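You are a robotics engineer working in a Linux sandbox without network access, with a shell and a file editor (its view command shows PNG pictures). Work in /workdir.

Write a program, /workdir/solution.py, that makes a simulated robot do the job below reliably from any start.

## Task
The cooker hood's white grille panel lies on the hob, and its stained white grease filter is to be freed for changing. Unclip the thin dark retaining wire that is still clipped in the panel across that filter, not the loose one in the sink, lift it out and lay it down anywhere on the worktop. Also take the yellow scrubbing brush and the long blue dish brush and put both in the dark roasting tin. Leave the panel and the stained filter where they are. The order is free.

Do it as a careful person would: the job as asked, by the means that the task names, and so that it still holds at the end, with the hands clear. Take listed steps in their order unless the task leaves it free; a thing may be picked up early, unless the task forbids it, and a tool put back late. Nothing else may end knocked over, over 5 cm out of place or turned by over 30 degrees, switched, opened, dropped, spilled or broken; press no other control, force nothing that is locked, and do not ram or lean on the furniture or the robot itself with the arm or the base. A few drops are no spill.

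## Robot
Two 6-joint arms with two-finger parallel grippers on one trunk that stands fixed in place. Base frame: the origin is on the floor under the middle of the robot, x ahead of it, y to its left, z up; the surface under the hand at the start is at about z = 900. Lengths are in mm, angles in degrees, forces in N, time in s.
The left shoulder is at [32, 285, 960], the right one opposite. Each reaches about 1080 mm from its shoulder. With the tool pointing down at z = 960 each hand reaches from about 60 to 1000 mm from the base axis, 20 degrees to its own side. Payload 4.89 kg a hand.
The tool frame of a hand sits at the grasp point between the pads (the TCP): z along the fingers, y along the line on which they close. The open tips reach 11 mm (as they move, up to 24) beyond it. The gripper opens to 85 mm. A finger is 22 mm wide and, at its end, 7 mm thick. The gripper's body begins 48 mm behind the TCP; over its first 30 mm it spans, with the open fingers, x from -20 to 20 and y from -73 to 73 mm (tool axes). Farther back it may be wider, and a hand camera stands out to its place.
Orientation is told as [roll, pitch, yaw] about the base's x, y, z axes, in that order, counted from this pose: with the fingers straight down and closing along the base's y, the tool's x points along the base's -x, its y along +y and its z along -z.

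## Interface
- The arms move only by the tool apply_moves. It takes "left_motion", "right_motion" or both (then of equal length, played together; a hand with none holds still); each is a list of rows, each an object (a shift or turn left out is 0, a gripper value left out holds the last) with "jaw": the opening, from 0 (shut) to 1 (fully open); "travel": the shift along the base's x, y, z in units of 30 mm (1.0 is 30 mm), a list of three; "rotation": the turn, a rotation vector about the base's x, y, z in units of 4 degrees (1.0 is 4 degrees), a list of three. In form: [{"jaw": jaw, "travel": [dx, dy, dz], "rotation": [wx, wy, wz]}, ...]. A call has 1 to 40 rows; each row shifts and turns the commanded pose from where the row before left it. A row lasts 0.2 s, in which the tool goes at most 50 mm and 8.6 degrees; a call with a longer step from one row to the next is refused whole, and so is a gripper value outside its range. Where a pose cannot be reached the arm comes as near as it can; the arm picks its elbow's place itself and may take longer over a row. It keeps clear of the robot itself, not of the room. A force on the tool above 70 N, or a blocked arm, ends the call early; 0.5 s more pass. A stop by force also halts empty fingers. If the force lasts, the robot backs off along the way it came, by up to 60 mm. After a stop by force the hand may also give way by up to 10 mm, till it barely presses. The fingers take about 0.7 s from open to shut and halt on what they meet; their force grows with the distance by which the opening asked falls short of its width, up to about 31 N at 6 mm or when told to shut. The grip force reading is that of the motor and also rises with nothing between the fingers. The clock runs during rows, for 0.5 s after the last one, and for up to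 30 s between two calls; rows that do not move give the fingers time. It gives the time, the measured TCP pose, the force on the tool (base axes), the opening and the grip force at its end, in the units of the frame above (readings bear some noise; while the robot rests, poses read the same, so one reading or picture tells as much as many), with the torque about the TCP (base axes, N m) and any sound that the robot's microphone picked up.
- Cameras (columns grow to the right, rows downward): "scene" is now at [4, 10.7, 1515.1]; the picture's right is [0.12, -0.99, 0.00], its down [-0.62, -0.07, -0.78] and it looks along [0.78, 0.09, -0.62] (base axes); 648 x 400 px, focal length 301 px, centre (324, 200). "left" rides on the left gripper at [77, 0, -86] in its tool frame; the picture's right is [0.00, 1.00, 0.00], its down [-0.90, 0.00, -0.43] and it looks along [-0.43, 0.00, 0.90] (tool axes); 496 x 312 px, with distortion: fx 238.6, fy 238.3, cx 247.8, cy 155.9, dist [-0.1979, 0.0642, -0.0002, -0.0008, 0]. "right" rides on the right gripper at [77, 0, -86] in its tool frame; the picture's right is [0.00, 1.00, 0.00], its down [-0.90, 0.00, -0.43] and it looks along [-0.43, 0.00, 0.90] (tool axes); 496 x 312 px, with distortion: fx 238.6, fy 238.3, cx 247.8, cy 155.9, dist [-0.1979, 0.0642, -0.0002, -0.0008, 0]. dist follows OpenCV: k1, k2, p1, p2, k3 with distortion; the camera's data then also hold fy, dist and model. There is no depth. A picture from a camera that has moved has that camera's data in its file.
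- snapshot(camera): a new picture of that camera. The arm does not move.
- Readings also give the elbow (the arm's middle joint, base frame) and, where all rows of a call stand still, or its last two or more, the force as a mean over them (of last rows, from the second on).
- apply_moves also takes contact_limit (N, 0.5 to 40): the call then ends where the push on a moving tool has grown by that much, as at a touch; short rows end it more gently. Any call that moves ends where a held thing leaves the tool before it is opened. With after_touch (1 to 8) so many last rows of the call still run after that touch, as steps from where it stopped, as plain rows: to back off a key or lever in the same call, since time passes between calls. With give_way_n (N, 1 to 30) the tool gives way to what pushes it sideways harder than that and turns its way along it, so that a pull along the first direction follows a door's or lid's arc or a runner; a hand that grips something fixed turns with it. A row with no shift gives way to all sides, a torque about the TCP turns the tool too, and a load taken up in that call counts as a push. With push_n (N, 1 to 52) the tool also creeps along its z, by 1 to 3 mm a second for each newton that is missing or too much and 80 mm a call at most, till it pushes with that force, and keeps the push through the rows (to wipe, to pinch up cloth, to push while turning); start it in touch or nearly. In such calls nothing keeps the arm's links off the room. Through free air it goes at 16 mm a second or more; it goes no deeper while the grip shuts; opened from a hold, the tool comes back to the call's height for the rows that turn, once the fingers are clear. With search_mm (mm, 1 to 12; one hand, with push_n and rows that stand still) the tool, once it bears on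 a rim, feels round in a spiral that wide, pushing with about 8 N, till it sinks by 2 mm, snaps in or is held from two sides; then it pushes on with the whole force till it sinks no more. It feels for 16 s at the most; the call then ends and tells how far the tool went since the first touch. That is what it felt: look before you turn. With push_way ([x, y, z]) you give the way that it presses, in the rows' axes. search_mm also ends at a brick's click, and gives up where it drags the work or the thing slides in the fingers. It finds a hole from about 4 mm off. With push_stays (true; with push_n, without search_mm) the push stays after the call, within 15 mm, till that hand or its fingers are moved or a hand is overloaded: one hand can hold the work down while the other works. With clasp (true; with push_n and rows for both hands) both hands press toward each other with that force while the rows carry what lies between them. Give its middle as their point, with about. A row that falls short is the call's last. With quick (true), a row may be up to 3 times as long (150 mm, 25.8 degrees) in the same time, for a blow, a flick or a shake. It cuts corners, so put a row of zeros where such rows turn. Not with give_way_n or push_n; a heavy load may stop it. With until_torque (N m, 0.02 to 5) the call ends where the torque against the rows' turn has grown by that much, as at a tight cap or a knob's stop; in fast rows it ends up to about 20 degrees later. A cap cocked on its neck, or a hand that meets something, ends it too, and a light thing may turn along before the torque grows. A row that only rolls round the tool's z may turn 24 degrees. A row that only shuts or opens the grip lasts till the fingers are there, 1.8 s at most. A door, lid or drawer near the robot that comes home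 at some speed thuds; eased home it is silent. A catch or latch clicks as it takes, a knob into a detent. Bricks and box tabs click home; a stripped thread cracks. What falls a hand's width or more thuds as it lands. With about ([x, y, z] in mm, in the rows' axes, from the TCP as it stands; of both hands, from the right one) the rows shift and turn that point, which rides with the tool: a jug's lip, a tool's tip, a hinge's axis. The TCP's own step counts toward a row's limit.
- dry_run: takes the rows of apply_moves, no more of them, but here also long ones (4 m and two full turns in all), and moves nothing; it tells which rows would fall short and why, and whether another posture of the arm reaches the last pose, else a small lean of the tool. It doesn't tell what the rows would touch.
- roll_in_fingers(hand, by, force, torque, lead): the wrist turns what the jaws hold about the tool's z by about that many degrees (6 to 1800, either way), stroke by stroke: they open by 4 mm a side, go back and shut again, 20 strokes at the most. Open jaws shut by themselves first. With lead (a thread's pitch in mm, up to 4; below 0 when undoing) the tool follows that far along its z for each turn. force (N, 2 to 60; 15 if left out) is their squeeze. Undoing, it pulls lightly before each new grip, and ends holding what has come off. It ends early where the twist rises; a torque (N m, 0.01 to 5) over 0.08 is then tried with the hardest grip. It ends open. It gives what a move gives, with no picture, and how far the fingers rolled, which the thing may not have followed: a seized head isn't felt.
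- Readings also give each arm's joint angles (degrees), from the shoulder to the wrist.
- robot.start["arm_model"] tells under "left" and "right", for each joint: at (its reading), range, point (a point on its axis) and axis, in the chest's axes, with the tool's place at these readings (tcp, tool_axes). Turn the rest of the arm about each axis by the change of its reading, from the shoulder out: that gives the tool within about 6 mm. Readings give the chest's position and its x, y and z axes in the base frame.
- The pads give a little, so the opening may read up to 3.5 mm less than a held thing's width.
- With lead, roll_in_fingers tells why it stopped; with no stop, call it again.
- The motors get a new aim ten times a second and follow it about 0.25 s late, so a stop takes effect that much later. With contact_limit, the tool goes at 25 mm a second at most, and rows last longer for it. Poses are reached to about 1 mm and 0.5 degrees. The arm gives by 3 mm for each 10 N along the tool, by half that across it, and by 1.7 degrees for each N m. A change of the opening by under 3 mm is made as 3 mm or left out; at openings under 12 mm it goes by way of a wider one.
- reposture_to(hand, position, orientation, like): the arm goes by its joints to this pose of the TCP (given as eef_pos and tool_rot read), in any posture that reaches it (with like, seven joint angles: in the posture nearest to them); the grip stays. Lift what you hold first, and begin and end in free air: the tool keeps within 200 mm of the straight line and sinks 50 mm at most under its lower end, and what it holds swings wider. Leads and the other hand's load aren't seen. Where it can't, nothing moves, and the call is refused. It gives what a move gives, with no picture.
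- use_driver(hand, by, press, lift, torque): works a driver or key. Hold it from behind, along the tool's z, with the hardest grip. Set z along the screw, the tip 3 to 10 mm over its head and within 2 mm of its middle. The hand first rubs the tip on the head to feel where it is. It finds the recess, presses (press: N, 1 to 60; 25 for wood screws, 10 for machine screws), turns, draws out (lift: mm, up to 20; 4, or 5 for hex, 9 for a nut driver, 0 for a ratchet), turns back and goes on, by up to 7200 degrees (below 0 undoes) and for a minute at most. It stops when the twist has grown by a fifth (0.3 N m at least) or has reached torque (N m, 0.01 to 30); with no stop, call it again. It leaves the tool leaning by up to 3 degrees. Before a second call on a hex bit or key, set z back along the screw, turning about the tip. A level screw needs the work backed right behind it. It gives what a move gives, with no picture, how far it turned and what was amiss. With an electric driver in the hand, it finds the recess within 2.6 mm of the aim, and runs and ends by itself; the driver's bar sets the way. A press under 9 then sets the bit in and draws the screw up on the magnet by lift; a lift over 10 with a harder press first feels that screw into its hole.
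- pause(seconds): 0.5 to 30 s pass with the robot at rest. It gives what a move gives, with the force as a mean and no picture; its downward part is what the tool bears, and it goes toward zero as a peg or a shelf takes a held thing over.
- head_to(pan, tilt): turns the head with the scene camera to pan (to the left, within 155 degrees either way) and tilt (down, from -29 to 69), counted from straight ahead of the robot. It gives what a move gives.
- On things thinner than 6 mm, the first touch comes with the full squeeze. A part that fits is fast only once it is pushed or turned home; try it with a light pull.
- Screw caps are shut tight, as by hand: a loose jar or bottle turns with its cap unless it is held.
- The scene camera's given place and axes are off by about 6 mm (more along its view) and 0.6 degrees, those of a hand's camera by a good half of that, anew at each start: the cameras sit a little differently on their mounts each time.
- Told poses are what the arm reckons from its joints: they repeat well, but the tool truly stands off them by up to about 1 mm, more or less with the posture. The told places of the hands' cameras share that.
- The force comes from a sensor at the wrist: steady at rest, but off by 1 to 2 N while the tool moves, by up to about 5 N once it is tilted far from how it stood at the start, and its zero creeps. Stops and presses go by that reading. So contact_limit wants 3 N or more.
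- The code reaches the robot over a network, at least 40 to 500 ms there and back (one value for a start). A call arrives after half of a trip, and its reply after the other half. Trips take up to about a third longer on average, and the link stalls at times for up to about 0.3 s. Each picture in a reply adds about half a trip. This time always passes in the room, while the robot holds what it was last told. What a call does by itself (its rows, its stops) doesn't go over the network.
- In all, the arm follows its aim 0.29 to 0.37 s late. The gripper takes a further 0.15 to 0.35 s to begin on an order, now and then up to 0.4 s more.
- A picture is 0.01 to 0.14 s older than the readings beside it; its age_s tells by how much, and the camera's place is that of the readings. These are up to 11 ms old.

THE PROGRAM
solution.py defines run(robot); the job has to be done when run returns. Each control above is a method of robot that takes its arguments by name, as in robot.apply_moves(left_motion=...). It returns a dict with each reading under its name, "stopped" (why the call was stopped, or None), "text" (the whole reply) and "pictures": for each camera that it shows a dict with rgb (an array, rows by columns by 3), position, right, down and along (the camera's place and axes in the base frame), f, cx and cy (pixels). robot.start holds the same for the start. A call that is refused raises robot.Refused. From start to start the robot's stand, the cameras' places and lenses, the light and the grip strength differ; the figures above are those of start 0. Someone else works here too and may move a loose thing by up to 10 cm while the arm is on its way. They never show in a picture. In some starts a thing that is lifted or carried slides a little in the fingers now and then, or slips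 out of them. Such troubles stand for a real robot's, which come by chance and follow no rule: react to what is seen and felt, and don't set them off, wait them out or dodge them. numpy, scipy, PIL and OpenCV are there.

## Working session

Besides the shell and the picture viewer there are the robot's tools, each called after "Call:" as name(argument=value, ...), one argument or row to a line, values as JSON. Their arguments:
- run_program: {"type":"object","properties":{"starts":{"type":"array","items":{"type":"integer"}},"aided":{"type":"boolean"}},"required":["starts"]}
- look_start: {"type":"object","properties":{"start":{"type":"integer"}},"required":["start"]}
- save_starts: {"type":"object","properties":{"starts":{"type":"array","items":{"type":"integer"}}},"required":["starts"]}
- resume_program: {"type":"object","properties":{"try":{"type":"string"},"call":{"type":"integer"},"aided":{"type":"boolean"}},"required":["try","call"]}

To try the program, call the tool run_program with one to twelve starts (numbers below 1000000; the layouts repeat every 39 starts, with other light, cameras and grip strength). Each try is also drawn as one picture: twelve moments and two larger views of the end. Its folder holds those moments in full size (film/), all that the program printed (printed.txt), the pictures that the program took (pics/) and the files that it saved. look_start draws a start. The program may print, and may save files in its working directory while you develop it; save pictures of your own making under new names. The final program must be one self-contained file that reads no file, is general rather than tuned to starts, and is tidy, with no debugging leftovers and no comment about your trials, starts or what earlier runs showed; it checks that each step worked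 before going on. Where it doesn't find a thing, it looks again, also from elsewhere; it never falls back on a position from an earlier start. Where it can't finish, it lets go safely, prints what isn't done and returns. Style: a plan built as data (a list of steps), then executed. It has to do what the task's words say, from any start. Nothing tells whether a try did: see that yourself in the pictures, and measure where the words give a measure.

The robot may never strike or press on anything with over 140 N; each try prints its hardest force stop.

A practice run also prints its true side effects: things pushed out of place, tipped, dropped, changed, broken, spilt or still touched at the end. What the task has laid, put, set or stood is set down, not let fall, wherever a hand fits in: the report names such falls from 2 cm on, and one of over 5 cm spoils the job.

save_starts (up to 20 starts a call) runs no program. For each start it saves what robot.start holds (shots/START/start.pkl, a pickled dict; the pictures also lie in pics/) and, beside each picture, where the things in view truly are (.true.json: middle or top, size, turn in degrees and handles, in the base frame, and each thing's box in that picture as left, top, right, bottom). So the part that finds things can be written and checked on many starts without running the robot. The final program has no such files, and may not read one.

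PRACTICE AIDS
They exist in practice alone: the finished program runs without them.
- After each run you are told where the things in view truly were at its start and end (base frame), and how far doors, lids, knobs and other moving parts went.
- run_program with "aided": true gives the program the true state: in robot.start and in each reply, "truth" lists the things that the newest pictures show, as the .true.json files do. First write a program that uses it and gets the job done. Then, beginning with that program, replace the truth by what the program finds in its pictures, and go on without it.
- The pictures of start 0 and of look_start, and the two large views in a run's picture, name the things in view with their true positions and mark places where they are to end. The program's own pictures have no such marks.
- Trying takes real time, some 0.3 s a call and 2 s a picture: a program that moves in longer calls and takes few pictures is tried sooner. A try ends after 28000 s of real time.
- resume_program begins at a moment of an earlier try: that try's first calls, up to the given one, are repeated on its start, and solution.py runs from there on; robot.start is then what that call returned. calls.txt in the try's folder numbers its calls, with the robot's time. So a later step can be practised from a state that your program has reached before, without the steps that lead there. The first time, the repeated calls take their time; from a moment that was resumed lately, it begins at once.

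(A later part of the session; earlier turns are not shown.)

View /workdir/v/m0.png

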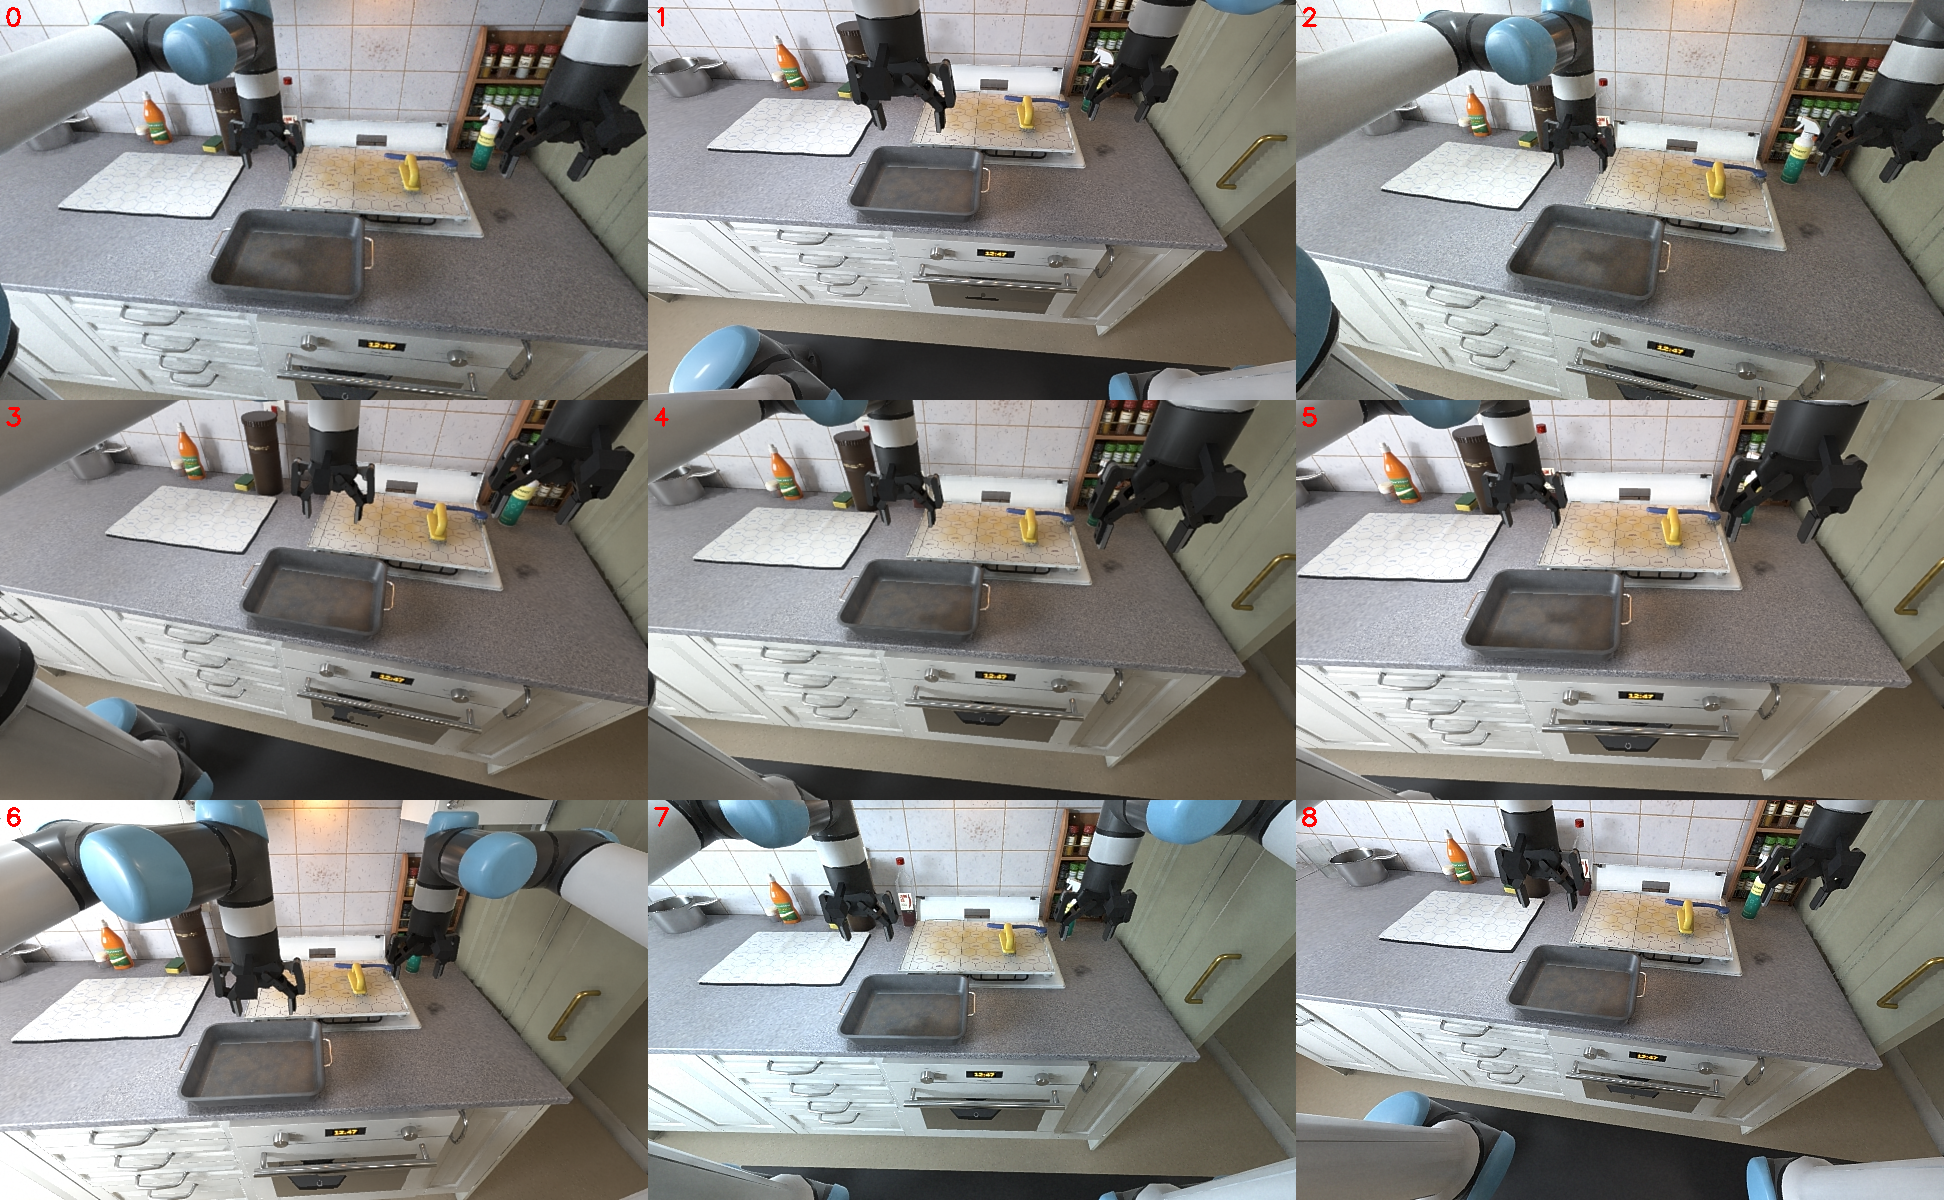

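```bash
cd /workdir; for n in 'hood grille' 'dish brush' 'scrubbing' 'roasting' 'retaining' 'knob'; do grep "$n" tab.txt | sort | uniq -c; done; grep ' L ' tab.txt
```

```text
      7      hood grille panel [882.0, -50.0, 998.0] [545.0, 424.0, 106.0] -90.0 0 [945.0, 1051.0] [[1083.0, -50.0, 1022.0]]
     18      hood grille panel [882.0, 0.0, 998.0] [545.0, 424.0, 106.0] -90.0 0 [945.0, 1051.0] [[1083.0, 0.0, 1022.0]]
     14      hood grille panel [932.0, 0.0, 998.0] [545.0, 424.0, 106.0] -90.0 0 [945.0, 1051.0] [[1133.0, 0.0, 1022.0]]
     18      dish brush [917.0, -167.0, 990.0] [250.0, 50.0, 39.0] -92.0 10 [948.0, 1032.0] [[918.0, -102.0, 995.0]]
      5      dish brush [917.0, -217.0, 990.0] [250.0, 50.0, 39.0] -92.0 10 [948.0, 1032.0] [[918.0, -152.0, 995.0]]
      2      dish brush [917.0, -217.0, 990.0] [250.0, 50.0, 39.0] -92.0 10 [948.0, 1032.0] [[919.0, -152.0, 995.0]]
     13      dish brush [967.0, -167.0, 990.0] [250.0, 50.0, 39.0] -92.0 10 [948.0, 1032.0] [[968.0, -102.0, 995.0]]
      1      dish brush [967.0, -167.0, 990.0] [250.0, 50.0, 39.0] -92.0 10 [948.0, 1032.0] [[969.0, -102.0, 995.0]]
     18      scrubbing brush [837.0, -120.0, 991.0] [163.0, 63.0, 84.0] 0.0 0 [949.0, 1033.0] [[827.0, -121.0, 1024.0]]
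      2      scrubbing brush [837.0, -170.0, 991.0] [163.0, 63.0, 84.0] 0.0 0 [949.0, 1033.0] [[827.0, -170.0, 1024.0]]
      5      scrubbing brush [837.0, -170.0, 991.0] [163.0, 63.0, 84.0] 0.0 0 [949.0, 1033.0] [[827.0, -171.0, 1024.0]]
      1      scrubbing brush [887.0, -120.0, 991.0] [163.0, 63.0, 84.0] 0.0 0 [949.0, 1033.0] [[877.0, -120.0, 1024.0]]
     13      scrubbing brush [887.0, -120.0, 991.0] [163.0, 63.0, 84.0] 0.0 0 [949.0, 1033.0] [[877.0, -121.0, 1024.0]]
      7      roasting tin [505.0, 150.0, 932.0] [400.0, 270.0, 65.0] -90.0 0 [900.0, 965.0] [[505.0, 347.0, 962.0], [505.0, -47.0, 962.0]]
     18      roasting tin [505.0, 200.0, 932.0] [400.0, 270.0, 65.0] -90.0 0 [900.0, 965.0] [[505.0, 397.0, 962.0], [505.0, 3.0, 962.0]]
     14      roasting tin [555.0, 200.0, 932.0] [400.0, 270.0, 65.0] -90.0 0 [900.0, 965.0] [[555.0, 397.0, 962.0], [555.0, 3.0, 962.0]]
      4      retaining wire [861.0, 147.0, 954.0] [182.0, 378.0, 8.0] -90.0 0 [950.0, 958.0] None
      1      retaining wire [861.0, 97.0, 954.0] [182.0, 378.0, 8.0] -90.0 0 [950.0, 958.0] None
      1      back left knob [871.0, -262.0, 920.0] None None None None [[871.0, -262.0, 928.0]]
     11      front left knob [715.0, -262.0, 920.0] None None None None [[715.0, -262.0, 928.0]]
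      1      front left knob [715.0, -312.0, 920.0] None None None None [[715.0, -312.0, 928.0]]
      3      front left knob [765.0, -262.0, 920.0] None None None None [[765.0, -262.0, 928.0]]
      5      front right knob [793.0, -262.0, 920.0] None None None None [[793.0, -262.0, 928.0]]
0 L [529.6, 184.4, 1187.2] R [398.0, -257.3, 1278.3] [6.8, 38.4] [0.1, 0.1, 959.9]
1 L [363.9, 134.9, 1260.5] R [505.4, -241.9, 1207.4] [4.0, 47.8] [-0.0, -0.1, 959.9]
2 L [519.0, 212.4, 1186.0] R [489.5, -272.7, 1253.7] [12.6, 37.7] [0.0, 0.1, 959.9]
3 L [462.2, 107.0, 1205.1] R [429.7, -199.9, 1264.5] [12.9, 48.6] [0.1, -0.0, 960.1]
4 L [531.3, 178.3, 1193.2] R [340.0, -185.8, 1291.0] [4.6, 45.5] [-0.1, -0.1, 960.0]
5 L [523.5, 201.8, 1187.8] R [348.0, -171.8, 1284.5] [2.4, 45.9] [0.0, -0.1, 960.1]
6 L [379.1, 82.0, 1221.3] R [507.9, -237.8, 1204.5] [-1.9, 36.3] [-0.1, 0.1, 959.8]
7 L [507.8, 237.0, 1217.2] R [508.4, -235.7, 1220.3] [1.2, 43.8] [0.1, 0.1, 959.9]
8 L [427.6, 205.4, 1241.9] R [498.2, -256.4, 1244.7] [7.3, 50.1] [-0.1, 0.0, 960.0]
9 L [375.8, 97.0, 1260.5] R [484.6, -280.2, 1196.9] [12.6, 37.1] [0.0, -0.1, 960.1]
10 L [428.8, 202.8, 1252.5] R [444.1, -166.3, 1256.9] [7.9, 38.8] [0.0, 0.1, 960.0]
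11 L [512.6, 226.8, 1217.2] R [365.0, -131.8, 1272.9] [20.2, 49.5] [-0.1, 0.0, 960.0]
12 L [370.7, 115.9, 1251.1] R [480.8, -288.5, 1215.3] [-8.6, 46.4] [-0.1, -0.0, 959.9]
13 L [504.2, 244.9, 1211.4] R [421.5, -217.3, 1275.3] [7.1, 46.9] [-0.0, -0.0, 960.1]
14 L [546.3, 262.4, 1194.2] R [495.8, -260.9, 1245.5] [18.5, 46.9] [0.1, 0.1, 959.9]
15 L [520.5, 207.6, 1191.0] R [499.1, -256.7, 1190.0] [3.9, 48.1] [0.0, -0.1, 959.9]
16 L [433.0, 194.5, 1252.3] R [445.7, -162.0, 1244.5] [13.9, 40.6] [0.1, 0.0, 960.1]
17 L [440.9, 174.6, 1219.5] R [517.0, -216.1, 1199.4] [8.7, 39.9] [0.1, -0.0, 960.0]
18 L [461.4, 112.5, 1187.7] R [420.5, -217.7, 1257.7] [11.5, 37.6] [-0.0, -0.0, 960.0]
19 L [522.1, 203.8, 1189.1] R [495.3, -261.9, 1206.0] [6.3, 39.4] [0.0, 0.1, 960.0]
20 L [367.3, 124.9, 1283.0] R [433.6, -191.2, 1238.4] [1.7, 35.3] [-0.0, 0.2, 959.8]
21 L [361.3, 142.0, 1285.8] R [352.8, -160.7, 1289.3] [6.5, 36.5] [-0.1, 0.1, 959.9]
22 L [534.3, 267.7, 1187.2] R [503.9, -246.1, 1228.9] [16.8, 43.6] [-0.0, 0.1, 960.2]
23 L [525.7, 193.2, 1201.3] R [438.4, -181.3, 1265.7] [-2.8, 37.2] [0.1, 0.1, 960.1]
24 L [446.8, 158.1, 1234.0] R [493.1, -266.5, 1207.2] [1.7, 43.2] [0.1, 0.2, 960.2]
25 L [504.3, 244.2, 1232.6] R [349.2, -168.9, 1288.0] [14.9, 43.2] [-0.1, -0.1, 960.2]
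26 L [513.6, 224.8, 1198.6] R [419.3, -221.8, 1253.0] [15.8, 42.3] [-0.1, -0.2, 960.2]
27 L [523.6, 199.5, 1190.1] R [448.3, -154.6, 1222.1] [16.1, 45.5] [0.0, 0.0, 960.1]
28 L [510.0, 232.7, 1186.5] R [443.7, -168.7, 1220.3] [1.0, 48.1] [-0.1, 0.0, 960.1]
29 L [449.4, 151.3, 1207.2] R [509.7, -232.2, 1210.8] [11.7, 43.1] [0.0, -0.0, 960.0]
30 L [454.8, 133.8, 1183.8] R [519.9, -210.1, 1193.8] [13.3, 44.5] [-0.1, 0.1, 960.1]
31 L [455.7, 131.3, 1205.5] R [410.0, -238.7, 1265.5] [0.9, 41.1] [0.1, 0.0, 960.0]
32 L [456.1, 129.9, 1211.0] R [430.6, -196.1, 1269.2] [14.2, 50.1] [-0.1, 0.0, 960.0]
33 L [373.8, 104.9, 1252.1] R [521.1, -206.1, 1202.7] [7.7, 43.3] [-0.1, -0.2, 960.0]
34 L [445.4, 163.1, 1217.2] R [416.7, -226.6, 1263.8] [11.1, 42.6] [0.1, -0.1, 960.0]
35 L [429.2, 202.2, 1260.7] R [490.9, -270.6, 1247.1] [10.8, 38.0] [-0.0, -0.0, 959.9]
36 L [372.4, 108.6, 1258.7] R [445.7, -163.0, 1211.8] [8.7, 46.3] [0.1, 0.1, 959.8]
37 L [370.6, 113.7, 1256.2] R [485.0, -280.1, 1198.5] [0.7, 48.0] [0.1, -0.0, 960.0]
38 L [430.2, 199.7, 1249.0] R [550.7, -303.0, 1210.9] [14.8, 38.6] [-0.1, -0.1, 960.0]
```

```bash
cd /workdir; cat > crop.py <<'E'
import sys,cv2
f,x0,y0,x1,y1,k=sys.argv[1],*map(int,sys.argv[2:7])
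im=cv2.imread(f)[y0:y1,x0:x1]
cv2.imwrite(sys.argv[7] if len(sys.argv)>7 else 'v/c.png',cv2.resize(im,None,fx=k,fy=k,interpolation=cv2.INTER_CUBIC))
E
python3 crop.py shots/0/pics/000_scene.png 260 100 500 250 6
```

```text
(no output)
```

View /workdir/v/c.png

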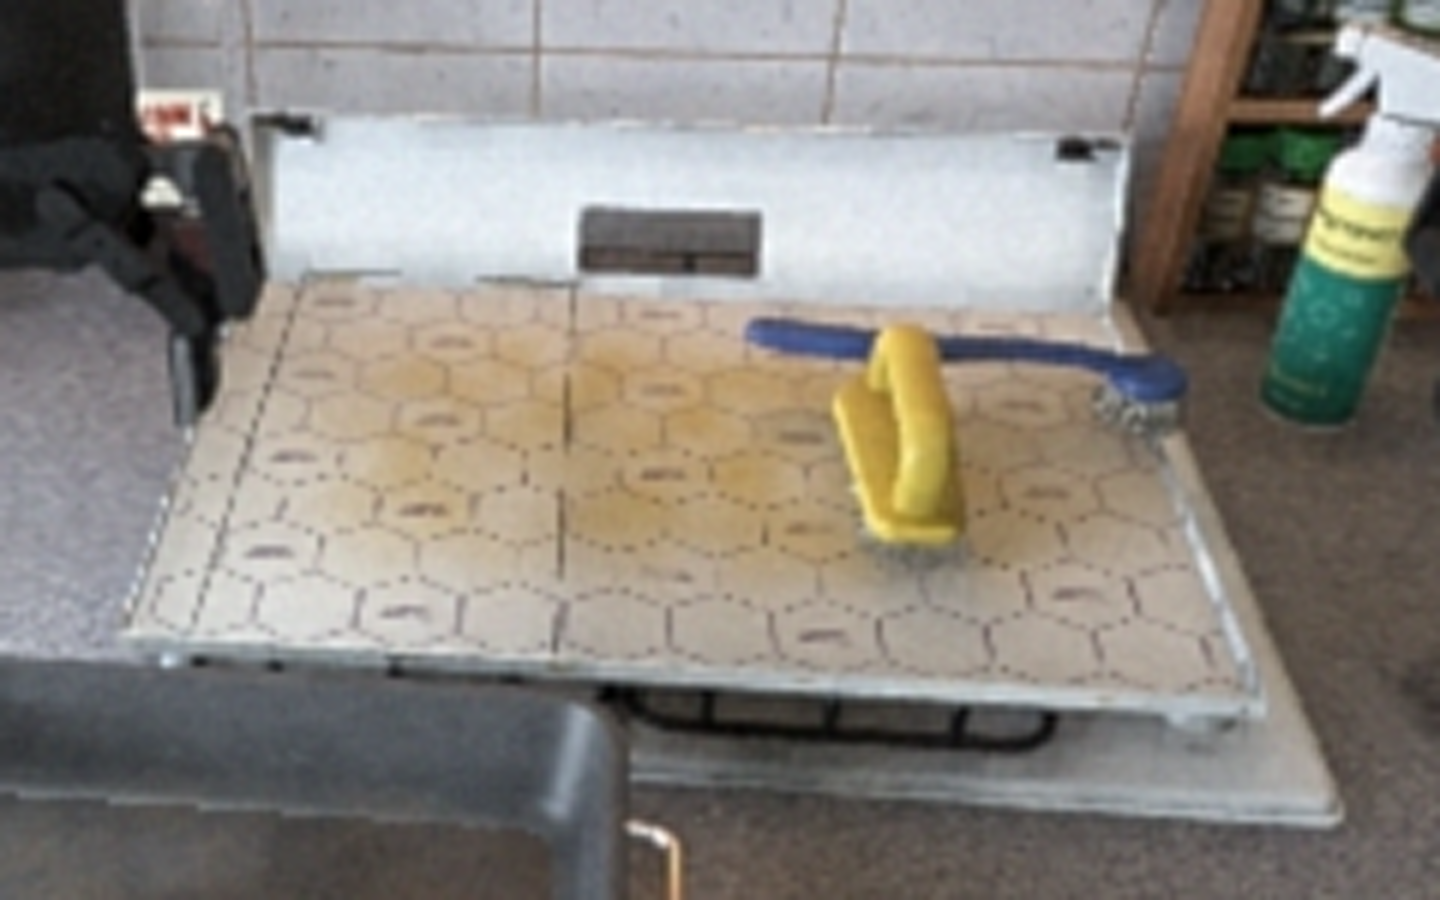

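```bash
cd /workdir; cat > base.py <<'E'
import pickle
import numpy as np, cv2
from scipy.spatial.transform import Rotation as Rot
R0=np.diag([-1.,1.,-1.])
def rpy(r,p,y): return Rot.from_euler('xyz',[r,p,y],degrees=True).as_matrix()@R0
class Bot:
    def __init__(s,robot):
        s.r=robot; s.last=robot.start; s.n=0; s.cmd={}
        for h in('left','right'): s.sync(h)
    def pose(s,h):
        return np.array(s.last[h+'_eef_pos'],float),rpy(*s.last[h+'_tool_rot'])
    def sync(s,h): s.cmd[h]=s.pose(h)
    def rows(s,h,p,R,jaw=None,step=40,turn=7,n=None):
        p0,Ra=s.pose(h)
        p=p0 if p is None else np.array(p,float)
        R=Ra if R is None else R
        w=Rot.from_matrix(R@Ra.T).as_rotvec(degrees=True)
        d=p-p0
        n=n or max(1,int(np.ceil(max(np.linalg.norm(d)/step,np.linalg.norm(w)/turn))))
        row={'travel':(d/n/30).tolist(),'rotation':(w/n/4).tolist()}
        if jaw is not None: row['jaw']=jaw
        return [dict(row) for _ in range(n)]
    def do(s,h,rows,tag='',**k):
        s.last=s.r.apply_moves(**{h+'_motion':rows},**k); s.rep(h,tag); return s.last
    def rep(s,h,tag=''):
        L=s.last
        print(tag,h,'t',L['time_s'],L[h+'_eef_pos'],L[h+'_tool_rot'],'F',L[h+'_ft_force'],'M',L[h+'_moment'],'open',L[h+'_opening'],L[h+'_finger_force'],'stop',L['stopped'],{k:v for k,v in L.items() if 'sound' in k or 'heard' in k or 'micro' in k},'el',L[h+'_elbow'])
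    def go(s,h,p=None,R=None,jaw=None,step=40,turn=7,tag='',n=None,**k):
        return s.do(h,s.rows(h,p,R,jaw,step,turn,n),tag,**k)
    def by(s,h,d,**k): return s.go(h,s.pose(h)[0]+np.array(d,float),**k)
    def jaw(s,h,j,tag='jaw'): return s.do(h,[{'jaw':j}],tag)
    def snap(s,c,name=None):
        r=s.r.snapshot(camera=c); p=r['pictures'][c]
        name=name or f'{s.n:02d}'; s.n+=1
        pickle.dump(dict(p,truth=r.get('truth'),read={k:v for k,v in r.items() if k not in('pictures','truth','text')}),open(f's_{name}_{c}.pkl','wb'))
        cv2.imwrite(f's_{name}_{c}.png',p['rgb'][:,:,::-1])
        return p
E
cat base.py > solution.py; cat >> solution.py <<'E'
def run(robot):
    b=Bot(robot)
    r=robot.head_to(pan=0,tilt=5); print(r['text'], r['pictures'].keys()); b.snap('scene')
    robot.head_to(pan=50,tilt=25); b.snap('scene')
    robot.head_to(pan=-45,tilt=25); b.snap('scene')
    robot.head_to(pan=0,tilt=35)
    r=b.go('left',[760,100,1150],rpy(0,0,0)); print(r['text'], r['pictures'].keys(), r.keys())
    b.snap('left')
    b.go('left',[880,100,1100],rpy(0,-10,0)); b.snap('left')
    b.go('left',[700,100,1030],rpy(0,0,0)); b.snap('left')
    b.go('left',[690,180,1000],rpy(0,0,0)); b.snap('left')
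    b.go('left',[690,15,1000],rpy(0,0,0)); b.snap('left')
    b.go('left',[850,100,1030],rpy(0,-20,0)); b.snap('left')
    b.go('left',[980,100,1030],rpy(0,-25,0)); b.snap('left'); b.snap('scene')
    b.go('left',[1010,160,1000],rpy(0,-25,0)); b.snap('left')
    b.go('left',[1010,30,1000],rpy(0,-25,0)); b.snap('left')
    b.go('left',[850,100,1080],rpy(0,0,0))
    b.go('left',[720,100,1010],rpy(0,35,0)); b.snap('left')
    b.go('left',[700,180,990],rpy(0,35,0)); b.snap('left')
    b.go('left',[700,15,990],rpy(0,35,0)); b.snap('left')
    b.go('left',[700,100,1100],rpy(0,0,0))
E
```

```text
(no output)
```

Call:
run_program(
  starts=[0],
  aided=true,
)

```text
start 0: the program ran to its end; ended at 37 s after 34 calls; force stops 0; side effects: none; picture: runs/004_start0/film.png
truly, at the start (base frame, mm): hood grille panel middle [882.0, -50.0, 998.0], turned -90.0 degrees; scrubbing brush middle [837.0, -170.0, 991.0], turned 0.0 degrees; roasting tin middle [505.0, 150.0, 932.0], turned -90.0 degrees; dish brush middle [917.0, -217.0, 990.0], turned -92.0 degrees; oven mode dial middle [347.0, 92.0, 806.0], turned to 0.0 degrees (shut 0.0, open 270.0); retaining wire middle [861.0, 97.0, 954.0], turned -90.0 degrees
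truly, at the end (base frame, mm): hood grille panel middle [882.0, -50.0, 998.0], turned -90.0 degrees; scrubbing brush middle [837.0, -170.0, 991.0], turned 0.0 degrees; roasting tin middle [505.0, 150.0, 932.0], turned -90.0 degrees; dish brush middle [917.0, -217.0, 990.0], turned -92.0 degrees; retaining wire middle [861.0, 97.0, 954.0], turned -90.0 degrees; left pan support middle [900.0, 84.0, 925.0], turned -90.0 degrees; used grease filter middle [860.0, -50.0, 948.0], its own corners [[675.0, 216.0, 948.0], [675.0, -317.0, 948.0], [1045.0, -317.0, 948.0], [1045.0, 216.0, 948.0]], 100% lying open; right pan support middle [898.0, -133.0, 925.0], turned -90.0 degrees
truly, parts that move: oven mode dial turns from 0 (shut) to 270 (open) degrees: 0 at the start, 0 to 0 on the way, 0 at the end; right slide bolt slides from 0 (shut) to 12 (open) mm: 0 at the start, 0 to 0 on the way, 0 at the end; front left knob turns from 0 (shut) to 170 (open) degrees: 0 at the start, 0 to 0 on the way, 0 at the end; hood isolator switch turns from -9 (shut) to 9 (open) degrees: 9 at the start, 9 to 9 on the way, 9 at the end; top drawer unit drawer slides from 0 (shut) to 475 (open) mm: 0 at the start, 0 to 0 on the way, 0 at the end
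 [0.2, 0.0, 959.9]
chest axes: [[1.0, -0.0001, -0.0001], [0.0001, 1.0, 0.0001], [0.0001, -0.0001, 1.0]]
head pan, tilt: [0.0, 34.9] dict_keys([]) dict_keys(['stopped', 'text', 'time_s', 'left_eef_pos', 'left_tool_rot', 'left_ft_force', 'left_moment', 'left_opening', 'left_finger_force', 'left_joint angles', 'left_elbow', 'right_eef_pos', 'right_tool_rot', 'right_ft_force', 'right_moment', 'right_opening', 'right_finger_force', 'right_joint angles', 'right_elbow', "left joints allow a turn about the tool's z of", 'chest position', 'chest axes', 'head pan, tilt', 'truth', 'pictures'])
 left t 12.7 [880.1, 100.8, 1099.9] [-0.1, -9.8, 0.0] F [-0.4, 0.1, -0.5] M [-0.02, -0.07, -0.02] open 85.2 0.0 stop None {} el [425.2, 328.0, 1156.9]
 left t 15.0 [700.4, 99.4, 1029.9] [0.3, -0.3, -0.2] F [0.3, 0.1, 0.3] M [-0.01, 0.05, 0.0] open 85.2 0.0 stop None {} el [264.2, 354.0, 1327.1]
 left t 16.8 [689.9, 180.3, 1000.2] [-0.2, -0.2, -0.3] F [0.3, -0.1, 0.4] M [0.03, 0.03, 0.01] open 85.2 0.1 stop None {} el [238.0, 383.9, 1344.0]
 left t 19.0 [689.9, 14.6, 999.8] [0.0, 0.4, 0.3] F [0.5, 0.8, 0.6] M [-0.14, 0.08, 0.01] open 85.2 0.0 stop None {} el [290.0, 318.0, 1303.0]
 left t 21.2 [849.6, 100.6, 1030.3] [-0.1, -19.8, 0.2] F [-0.8, 0.1, 0.5] M [-0.01, -0.07, -0.02] open 85.2 0.1 stop None {} el [331.1, 343.1, 1278.0]
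 left t 23.1 [979.6, 99.9, 1030.7] [0.0, -25.3, -0.2] F [-1.0, -0.3, -0.2] M [0.06, -0.1, 0.01] open 85.2 0.0 stop None {} el [441.9, 327.1, 1121.0]
 left t 25.0 [1010.0, 159.5, 999.3] [0.1, -24.8, -0.3] F [0.0, 0.4, 0.0] M [-0.02, 0.0, -0.05] open 85.2 0.1 stop None {} el [457.0, 353.9, 1096.0]
 left t 26.4 [1008.9, 148.8, 998.6] [0.1, -25.0, -0.3] F [0.2, 0.6, 0.8] M [-0.07, 0.09, -0.06] open 85.2 0.1 stop None {} el [462.1, 348.9, 1076.9]
 left t 28.6 [880.7, 110.9, 1063.3] [0.0, -5.5, 0.0] F [0.2, 0.3, -0.1] M [-0.04, 0.04, 0.02] open 85.2 0.0 stop None {} el [435.0, 332.1, 1140.1]
 left t 30.0 [842.8, 108.4, 1050.6] [0.0, 3.0, 0.0] F [0.7, 0.1, -0.1] M [0.02, 0.1, 0.02] open 85.2 0.0 stop None {} el [432.7, 330.9, 1144.1]
 left t 32.1 [699.5, 180.6, 989.6] [0.0, 35.0, 0.1] F [1.0, -0.5, 0.9] M [0.03, 0.05, 0.0] open 85.2 0.1 stop None {} el [384.9, 370.1, 1229.0]
 left t 34.3 [697.7, 49.0, 989.1] [0.0, 34.8, 0.1] F [0.3, 0.5, 0.4] M [-0.09, -0.01, 0.07] open 85.2 0.0 stop None {} el [438.9, 299.9, 1111.1]
 left t 36.7 [700.2, 100.1, 1100.7] [-0.2, 0.1, 0.1] F [0.1, 0.1, -0.3] M [0.0, 0.01, -0.01] open 85.2 0.1 stop None {} el [260.9, 356.0, 1328.9]
```

```bash
cd /workdir; ls runs/004_start0 runs/004_start0/*/; head -70 runs/004_start0/printed.txt; cat > sheet.py <<'E'
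import sys,cv2,numpy as np,glob,os
out,cols,k=sys.argv[1],int(sys.argv[2]),float(sys.argv[3])
ims=[]
for f in sys.argv[4:]:
    im=cv2.resize(cv2.imread(f),None,fx=k,fy=k,interpolation=cv2.INTER_CUBIC if k>=1 else cv2.INTER_AREA)
    cv2.putText(im,'/'.join(f.split('/')[-2:])[-34:],(5,15),0,0.5,(0,0,255),1); ims.append(im)
H=max(i.shape[0] for i in ims);W=max(i.shape[1] for i in ims)
rows=-(-len(ims)//cols)
o=np.zeros((rows*H,cols*W,3),np.uint8)
for n,i in enumerate(ims): o[n//cols*H:n//cols*H+i.shape[0],n%cols*W:n%cols*W+i.shape[1]]=i
cv2.imwrite(out,o)
E
python3 sheet.py v/a.png 2 1.3 runs/004_start0/s_*scene.png;  python3 sheet.py v/b.png 2 2 $(ls runs/004_start0/s_*left.png | head -6); python3 sheet.py v/c.png 2 2 $(ls runs/004_start0/s_*left.png | tail -6)
```

```text
runs/004_start0:
calls.txt
film
film.png
pics
printed.txt
s_00_scene.pkl
s_00_scene.png
s_01_scene.pkl
s_01_scene.png
s_02_scene.pkl
s_02_scene.png
s_03_left.pkl
s_03_left.png
s_04_left.pkl
s_04_left.png
s_05_left.pkl
s_05_left.png
s_06_left.pkl
s_06_left.png
s_07_left.pkl
s_07_left.png
s_08_left.pkl
s_08_left.png
s_09_left.pkl
s_09_left.png
s_10_scene.pkl
s_10_scene.png
s_11_left.pkl
s_11_left.png
s_12_left.pkl
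s_12_left.png
s_13_left.pkl
s_13_left.png
s_14_left.pkl
s_14_left.png
s_15_left.pkl
s_15_left.png
solution.py

runs/004_start0/film/:
00_0s.png
01_2s.png
02_4s.png
03_4s.png
04_6s.png
05_13s.png
06_19s.png
07_24s.png
08_30s.png
09_30s.png
10_37s.png
11_37s.png

runs/004_start0/pics/:
000_left.json
000_left.png
000_right.json
000_right.png
000_scene.json
000_scene.png
002_scene.json
002_scene.png
004_scene.json
004_scene.png
006_scene.json
006_scene.png
009_left.json
009_left.png
012_left.json
012_left.png
014_left.json
014_left.png
016_left.json
016_left.png
019_left.json
019_left.png
021_left.json
021_left.png
023_left.json
023_left.png
024_scene.json
024_scene.png
026_left.json
026_left.png
028_left.json
028_left.png
032_left.json
032_left.png
034_left.json
034_left.png
036_left.json
036_left.png
time_s: 1.5
left_eef_pos: [529.5, 184.5, 1187.2]
left_tool_rot: [-0.1, -0.1, 0.3]
left_ft_force: [-0.1, 0.4, -0.1]
left_moment: [-0.06, -0.02, 0.0]
left_opening: 85.2
left_finger_force: 0.1
left_joint angles: [11.8, 2.4, 0.0, 81.2, 83.7, 89.9, 12.1]
left_elbow: [75.9, 409.8, 1385.0]
right_eef_pos: [398.1, -257.3, 1278.3]
right_tool_rot: [0.0, -0.1, 0.0]
right_ft_force: [0.1, -0.2, -0.3]
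right_moment: [0.03, 0.02, 0.0]
right_opening: 85.2
right_finger_force: 0.0
right_joint angles: [4.8, -15.3, 0.0, 82.7, 67.5, 90.0, 4.8]
right_elbow: [-52.1, -422.1, 1369.8]
chest position: [0.1, 0.1, 959.9]
chest axes: [[1.0, 0.0, 0.0], [0.0, 1.0, 0.0], [0.0, 0.0, 1.0]]
head pan, tilt: [0.0, 5.0] dict_keys([])
 left t 10.5 [759.6, 99.7, 1149.6] [-0.1, -0.1, 0.3] F [0.1, -0.1, 0.1] M [-0.03, 0.01, 0.01] open 85.2 0.0 stop None {} el [331.0, 342.0, 1277.9]
time_s: 10.5
left_eef_pos: [759.6, 99.7, 1149.6]
left_tool_rot: [-0.1, -0.1, 0.3]
left_ft_force: [0.1, -0.1, 0.1]
left_moment: [-0.03, 0.01, 0.01]
left_opening: 85.2
left_finger_force: 0.0
left_joint angles: [14.5, 41.6, 0.0, 31.6, 73.2, 90.0, 14.8]
left_elbow: [331.0, 342.0, 1277.9]
right_eef_pos: [398.1, -257.4, 1278.3]
right_tool_rot: [0.0, -0.1, 0.0]
right_ft_force: [-0.2, -0.6, 0.3]
right_moment: [0.09, -0.01, 0.0]
right_opening: 85.2
right_finger_force: 0.2
right_joint angles: [4.8, -15.3, 0.0, 82.8, 67.6, 90.0, 4.8]
right_elbow: [-52.1, -422.1, 1369.8]
left joints allow a turn about the tool's z of: [190.0, -160.0]
chest position: [0.2, 0.0, 959.9]
chest axes: [[1.0, -0.0001, -0.0001], [0.0001, 1.0, 0.0001], [0.0001, -0.0001, 1.0]]
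head pan, tilt: [0.0, 34.9] dict_keys([]) dict_keys(['stopped', 'text', 'time_s', 'left_eef_pos', 'left_tool_rot', 'left_ft_force', 'left_moment', 'left_opening', 'left_finger_force', 'left_joint angles', 'left_elbow', 'right_eef_pos', 'right_tool_rot', 'right_ft_force', 'right_moment', 'right_opening', 'right_finger_force', 'right_joint angles', 'right_elbow', "left joints allow a turn about the tool's z of", 'chest position', 'chest axes', 'head pan, tilt', 'truth', 'pictures'])
 left t 12.7 [880.1, 100.8, 1099.9] [-0.1, -9.8, 0.0] F [-0.4, 0.1, -0.5] M [-0.02, -0.07, -0.02] open 85.2 0.0 stop None {} el [425.2, 328.0, 1156.9]
 left t 15.0 [700.4, 99.4, 1029.9] [0.3, -0.3, -0.2] F [0.3, 0.1, 0.3] M [-0.01, 0.05, 0.0] open 85.2 0.0 stop None {} el [264.2, 354.0, 1327.1]
 left t 16.8 [689.9, 180.3, 1000.2] [-0.2, -0.2, -0.3] F [0.3, -0.1, 0.4] M [0.03, 0.03, 0.01] open 85.2 0.1 stop None {} el [238.0, 383.9, 1344.0]
 left t 19.0 [689.9, 14.6, 999.8] [0.0, 0.4, 0.3] F [0.5, 0.8, 0.6] M [-0.14, 0.08, 0.01] open 85.2 0.0 stop None {} el [290.0, 318.0, 1303.0]
 left t 21.2 [849.6, 100.6, 1030.3] [-0.1, -19.8, 0.2] F [-0.8, 0.1, 0.5] M [-0.01, -0.07, -0.02] open 85.2 0.1 stop None {} el [331.1, 343.1, 1278.0]
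 left t 23.1 [979.6, 99.9, 1030.7] [0.0, -25.3, -0.2] F [-1.0, -0.3, -0.2] M [0.06, -0.1, 0.01] open 85.2 0.0 stop None {} el [441.9, 327.1, 1121.0]
 left t 25.0 [1010.0, 159.5, 999.3] [0.1, -24.8, -0.3] F [0.0, 0.4, 0.0] M [-0.02, 0.0, -0.05] open 85.2 0.1 stop None {} el [457.0, 353.9, 1096.0]
 left t 26.4 [1008.9, 148.8, 998.6] [0.1, -25.0, -0.3] F [0.2, 0.6, 0.8] M [-0.07, 0.09, -0.06] open 85.2 0.1 stop None {} el [462.1, 348.9, 1076.9]
 left t 28.6 [880.7, 110.9, 1063.3] [0.0, -5.5, 0.0] F [0.2, 0.3, -0.1] M [-0.04, 0.04, 0.02] open 85.2 0.0 stop None {} el [435.0, 332.1, 1140.1]
 left t 30.0 [842.8, 108.4, 1050.6] [0.0, 3.0, 0.0] F [0.7, 0.1, -0.1] M [0.02, 0.1, 0.02] open 85.2 0.0 stop None {} el [432.7, 330.9, 1144.1]
 left t 32.1 [699.5, 180.6, 989.6] [0.0, 35.0, 0.1] F [1.0, -0.5, 0.9] M [0.03, 0.05, 0.0] open 85.2 0.1 stop None {} el [384.9, 370.1, 1229.0]
 left t 34.3 [697.7, 49.0, 989.1] [0.0, 34.8, 0.1] F [0.3, 0.5, 0.4] M [-0.09, -0.01, 0.07] open 85.2 0.0 stop None {} el [438.9, 299.9, 1111.1]
 left t 36.7 [700.2, 100.1, 1100.7] [-0.2, 0.1, 0.1] F [0.1, 0.1, -0.3] M [0.0, 0.01, -0.01] open 85.2 0.1 stop None {} el [260.9, 356.0, 1328.9]
```

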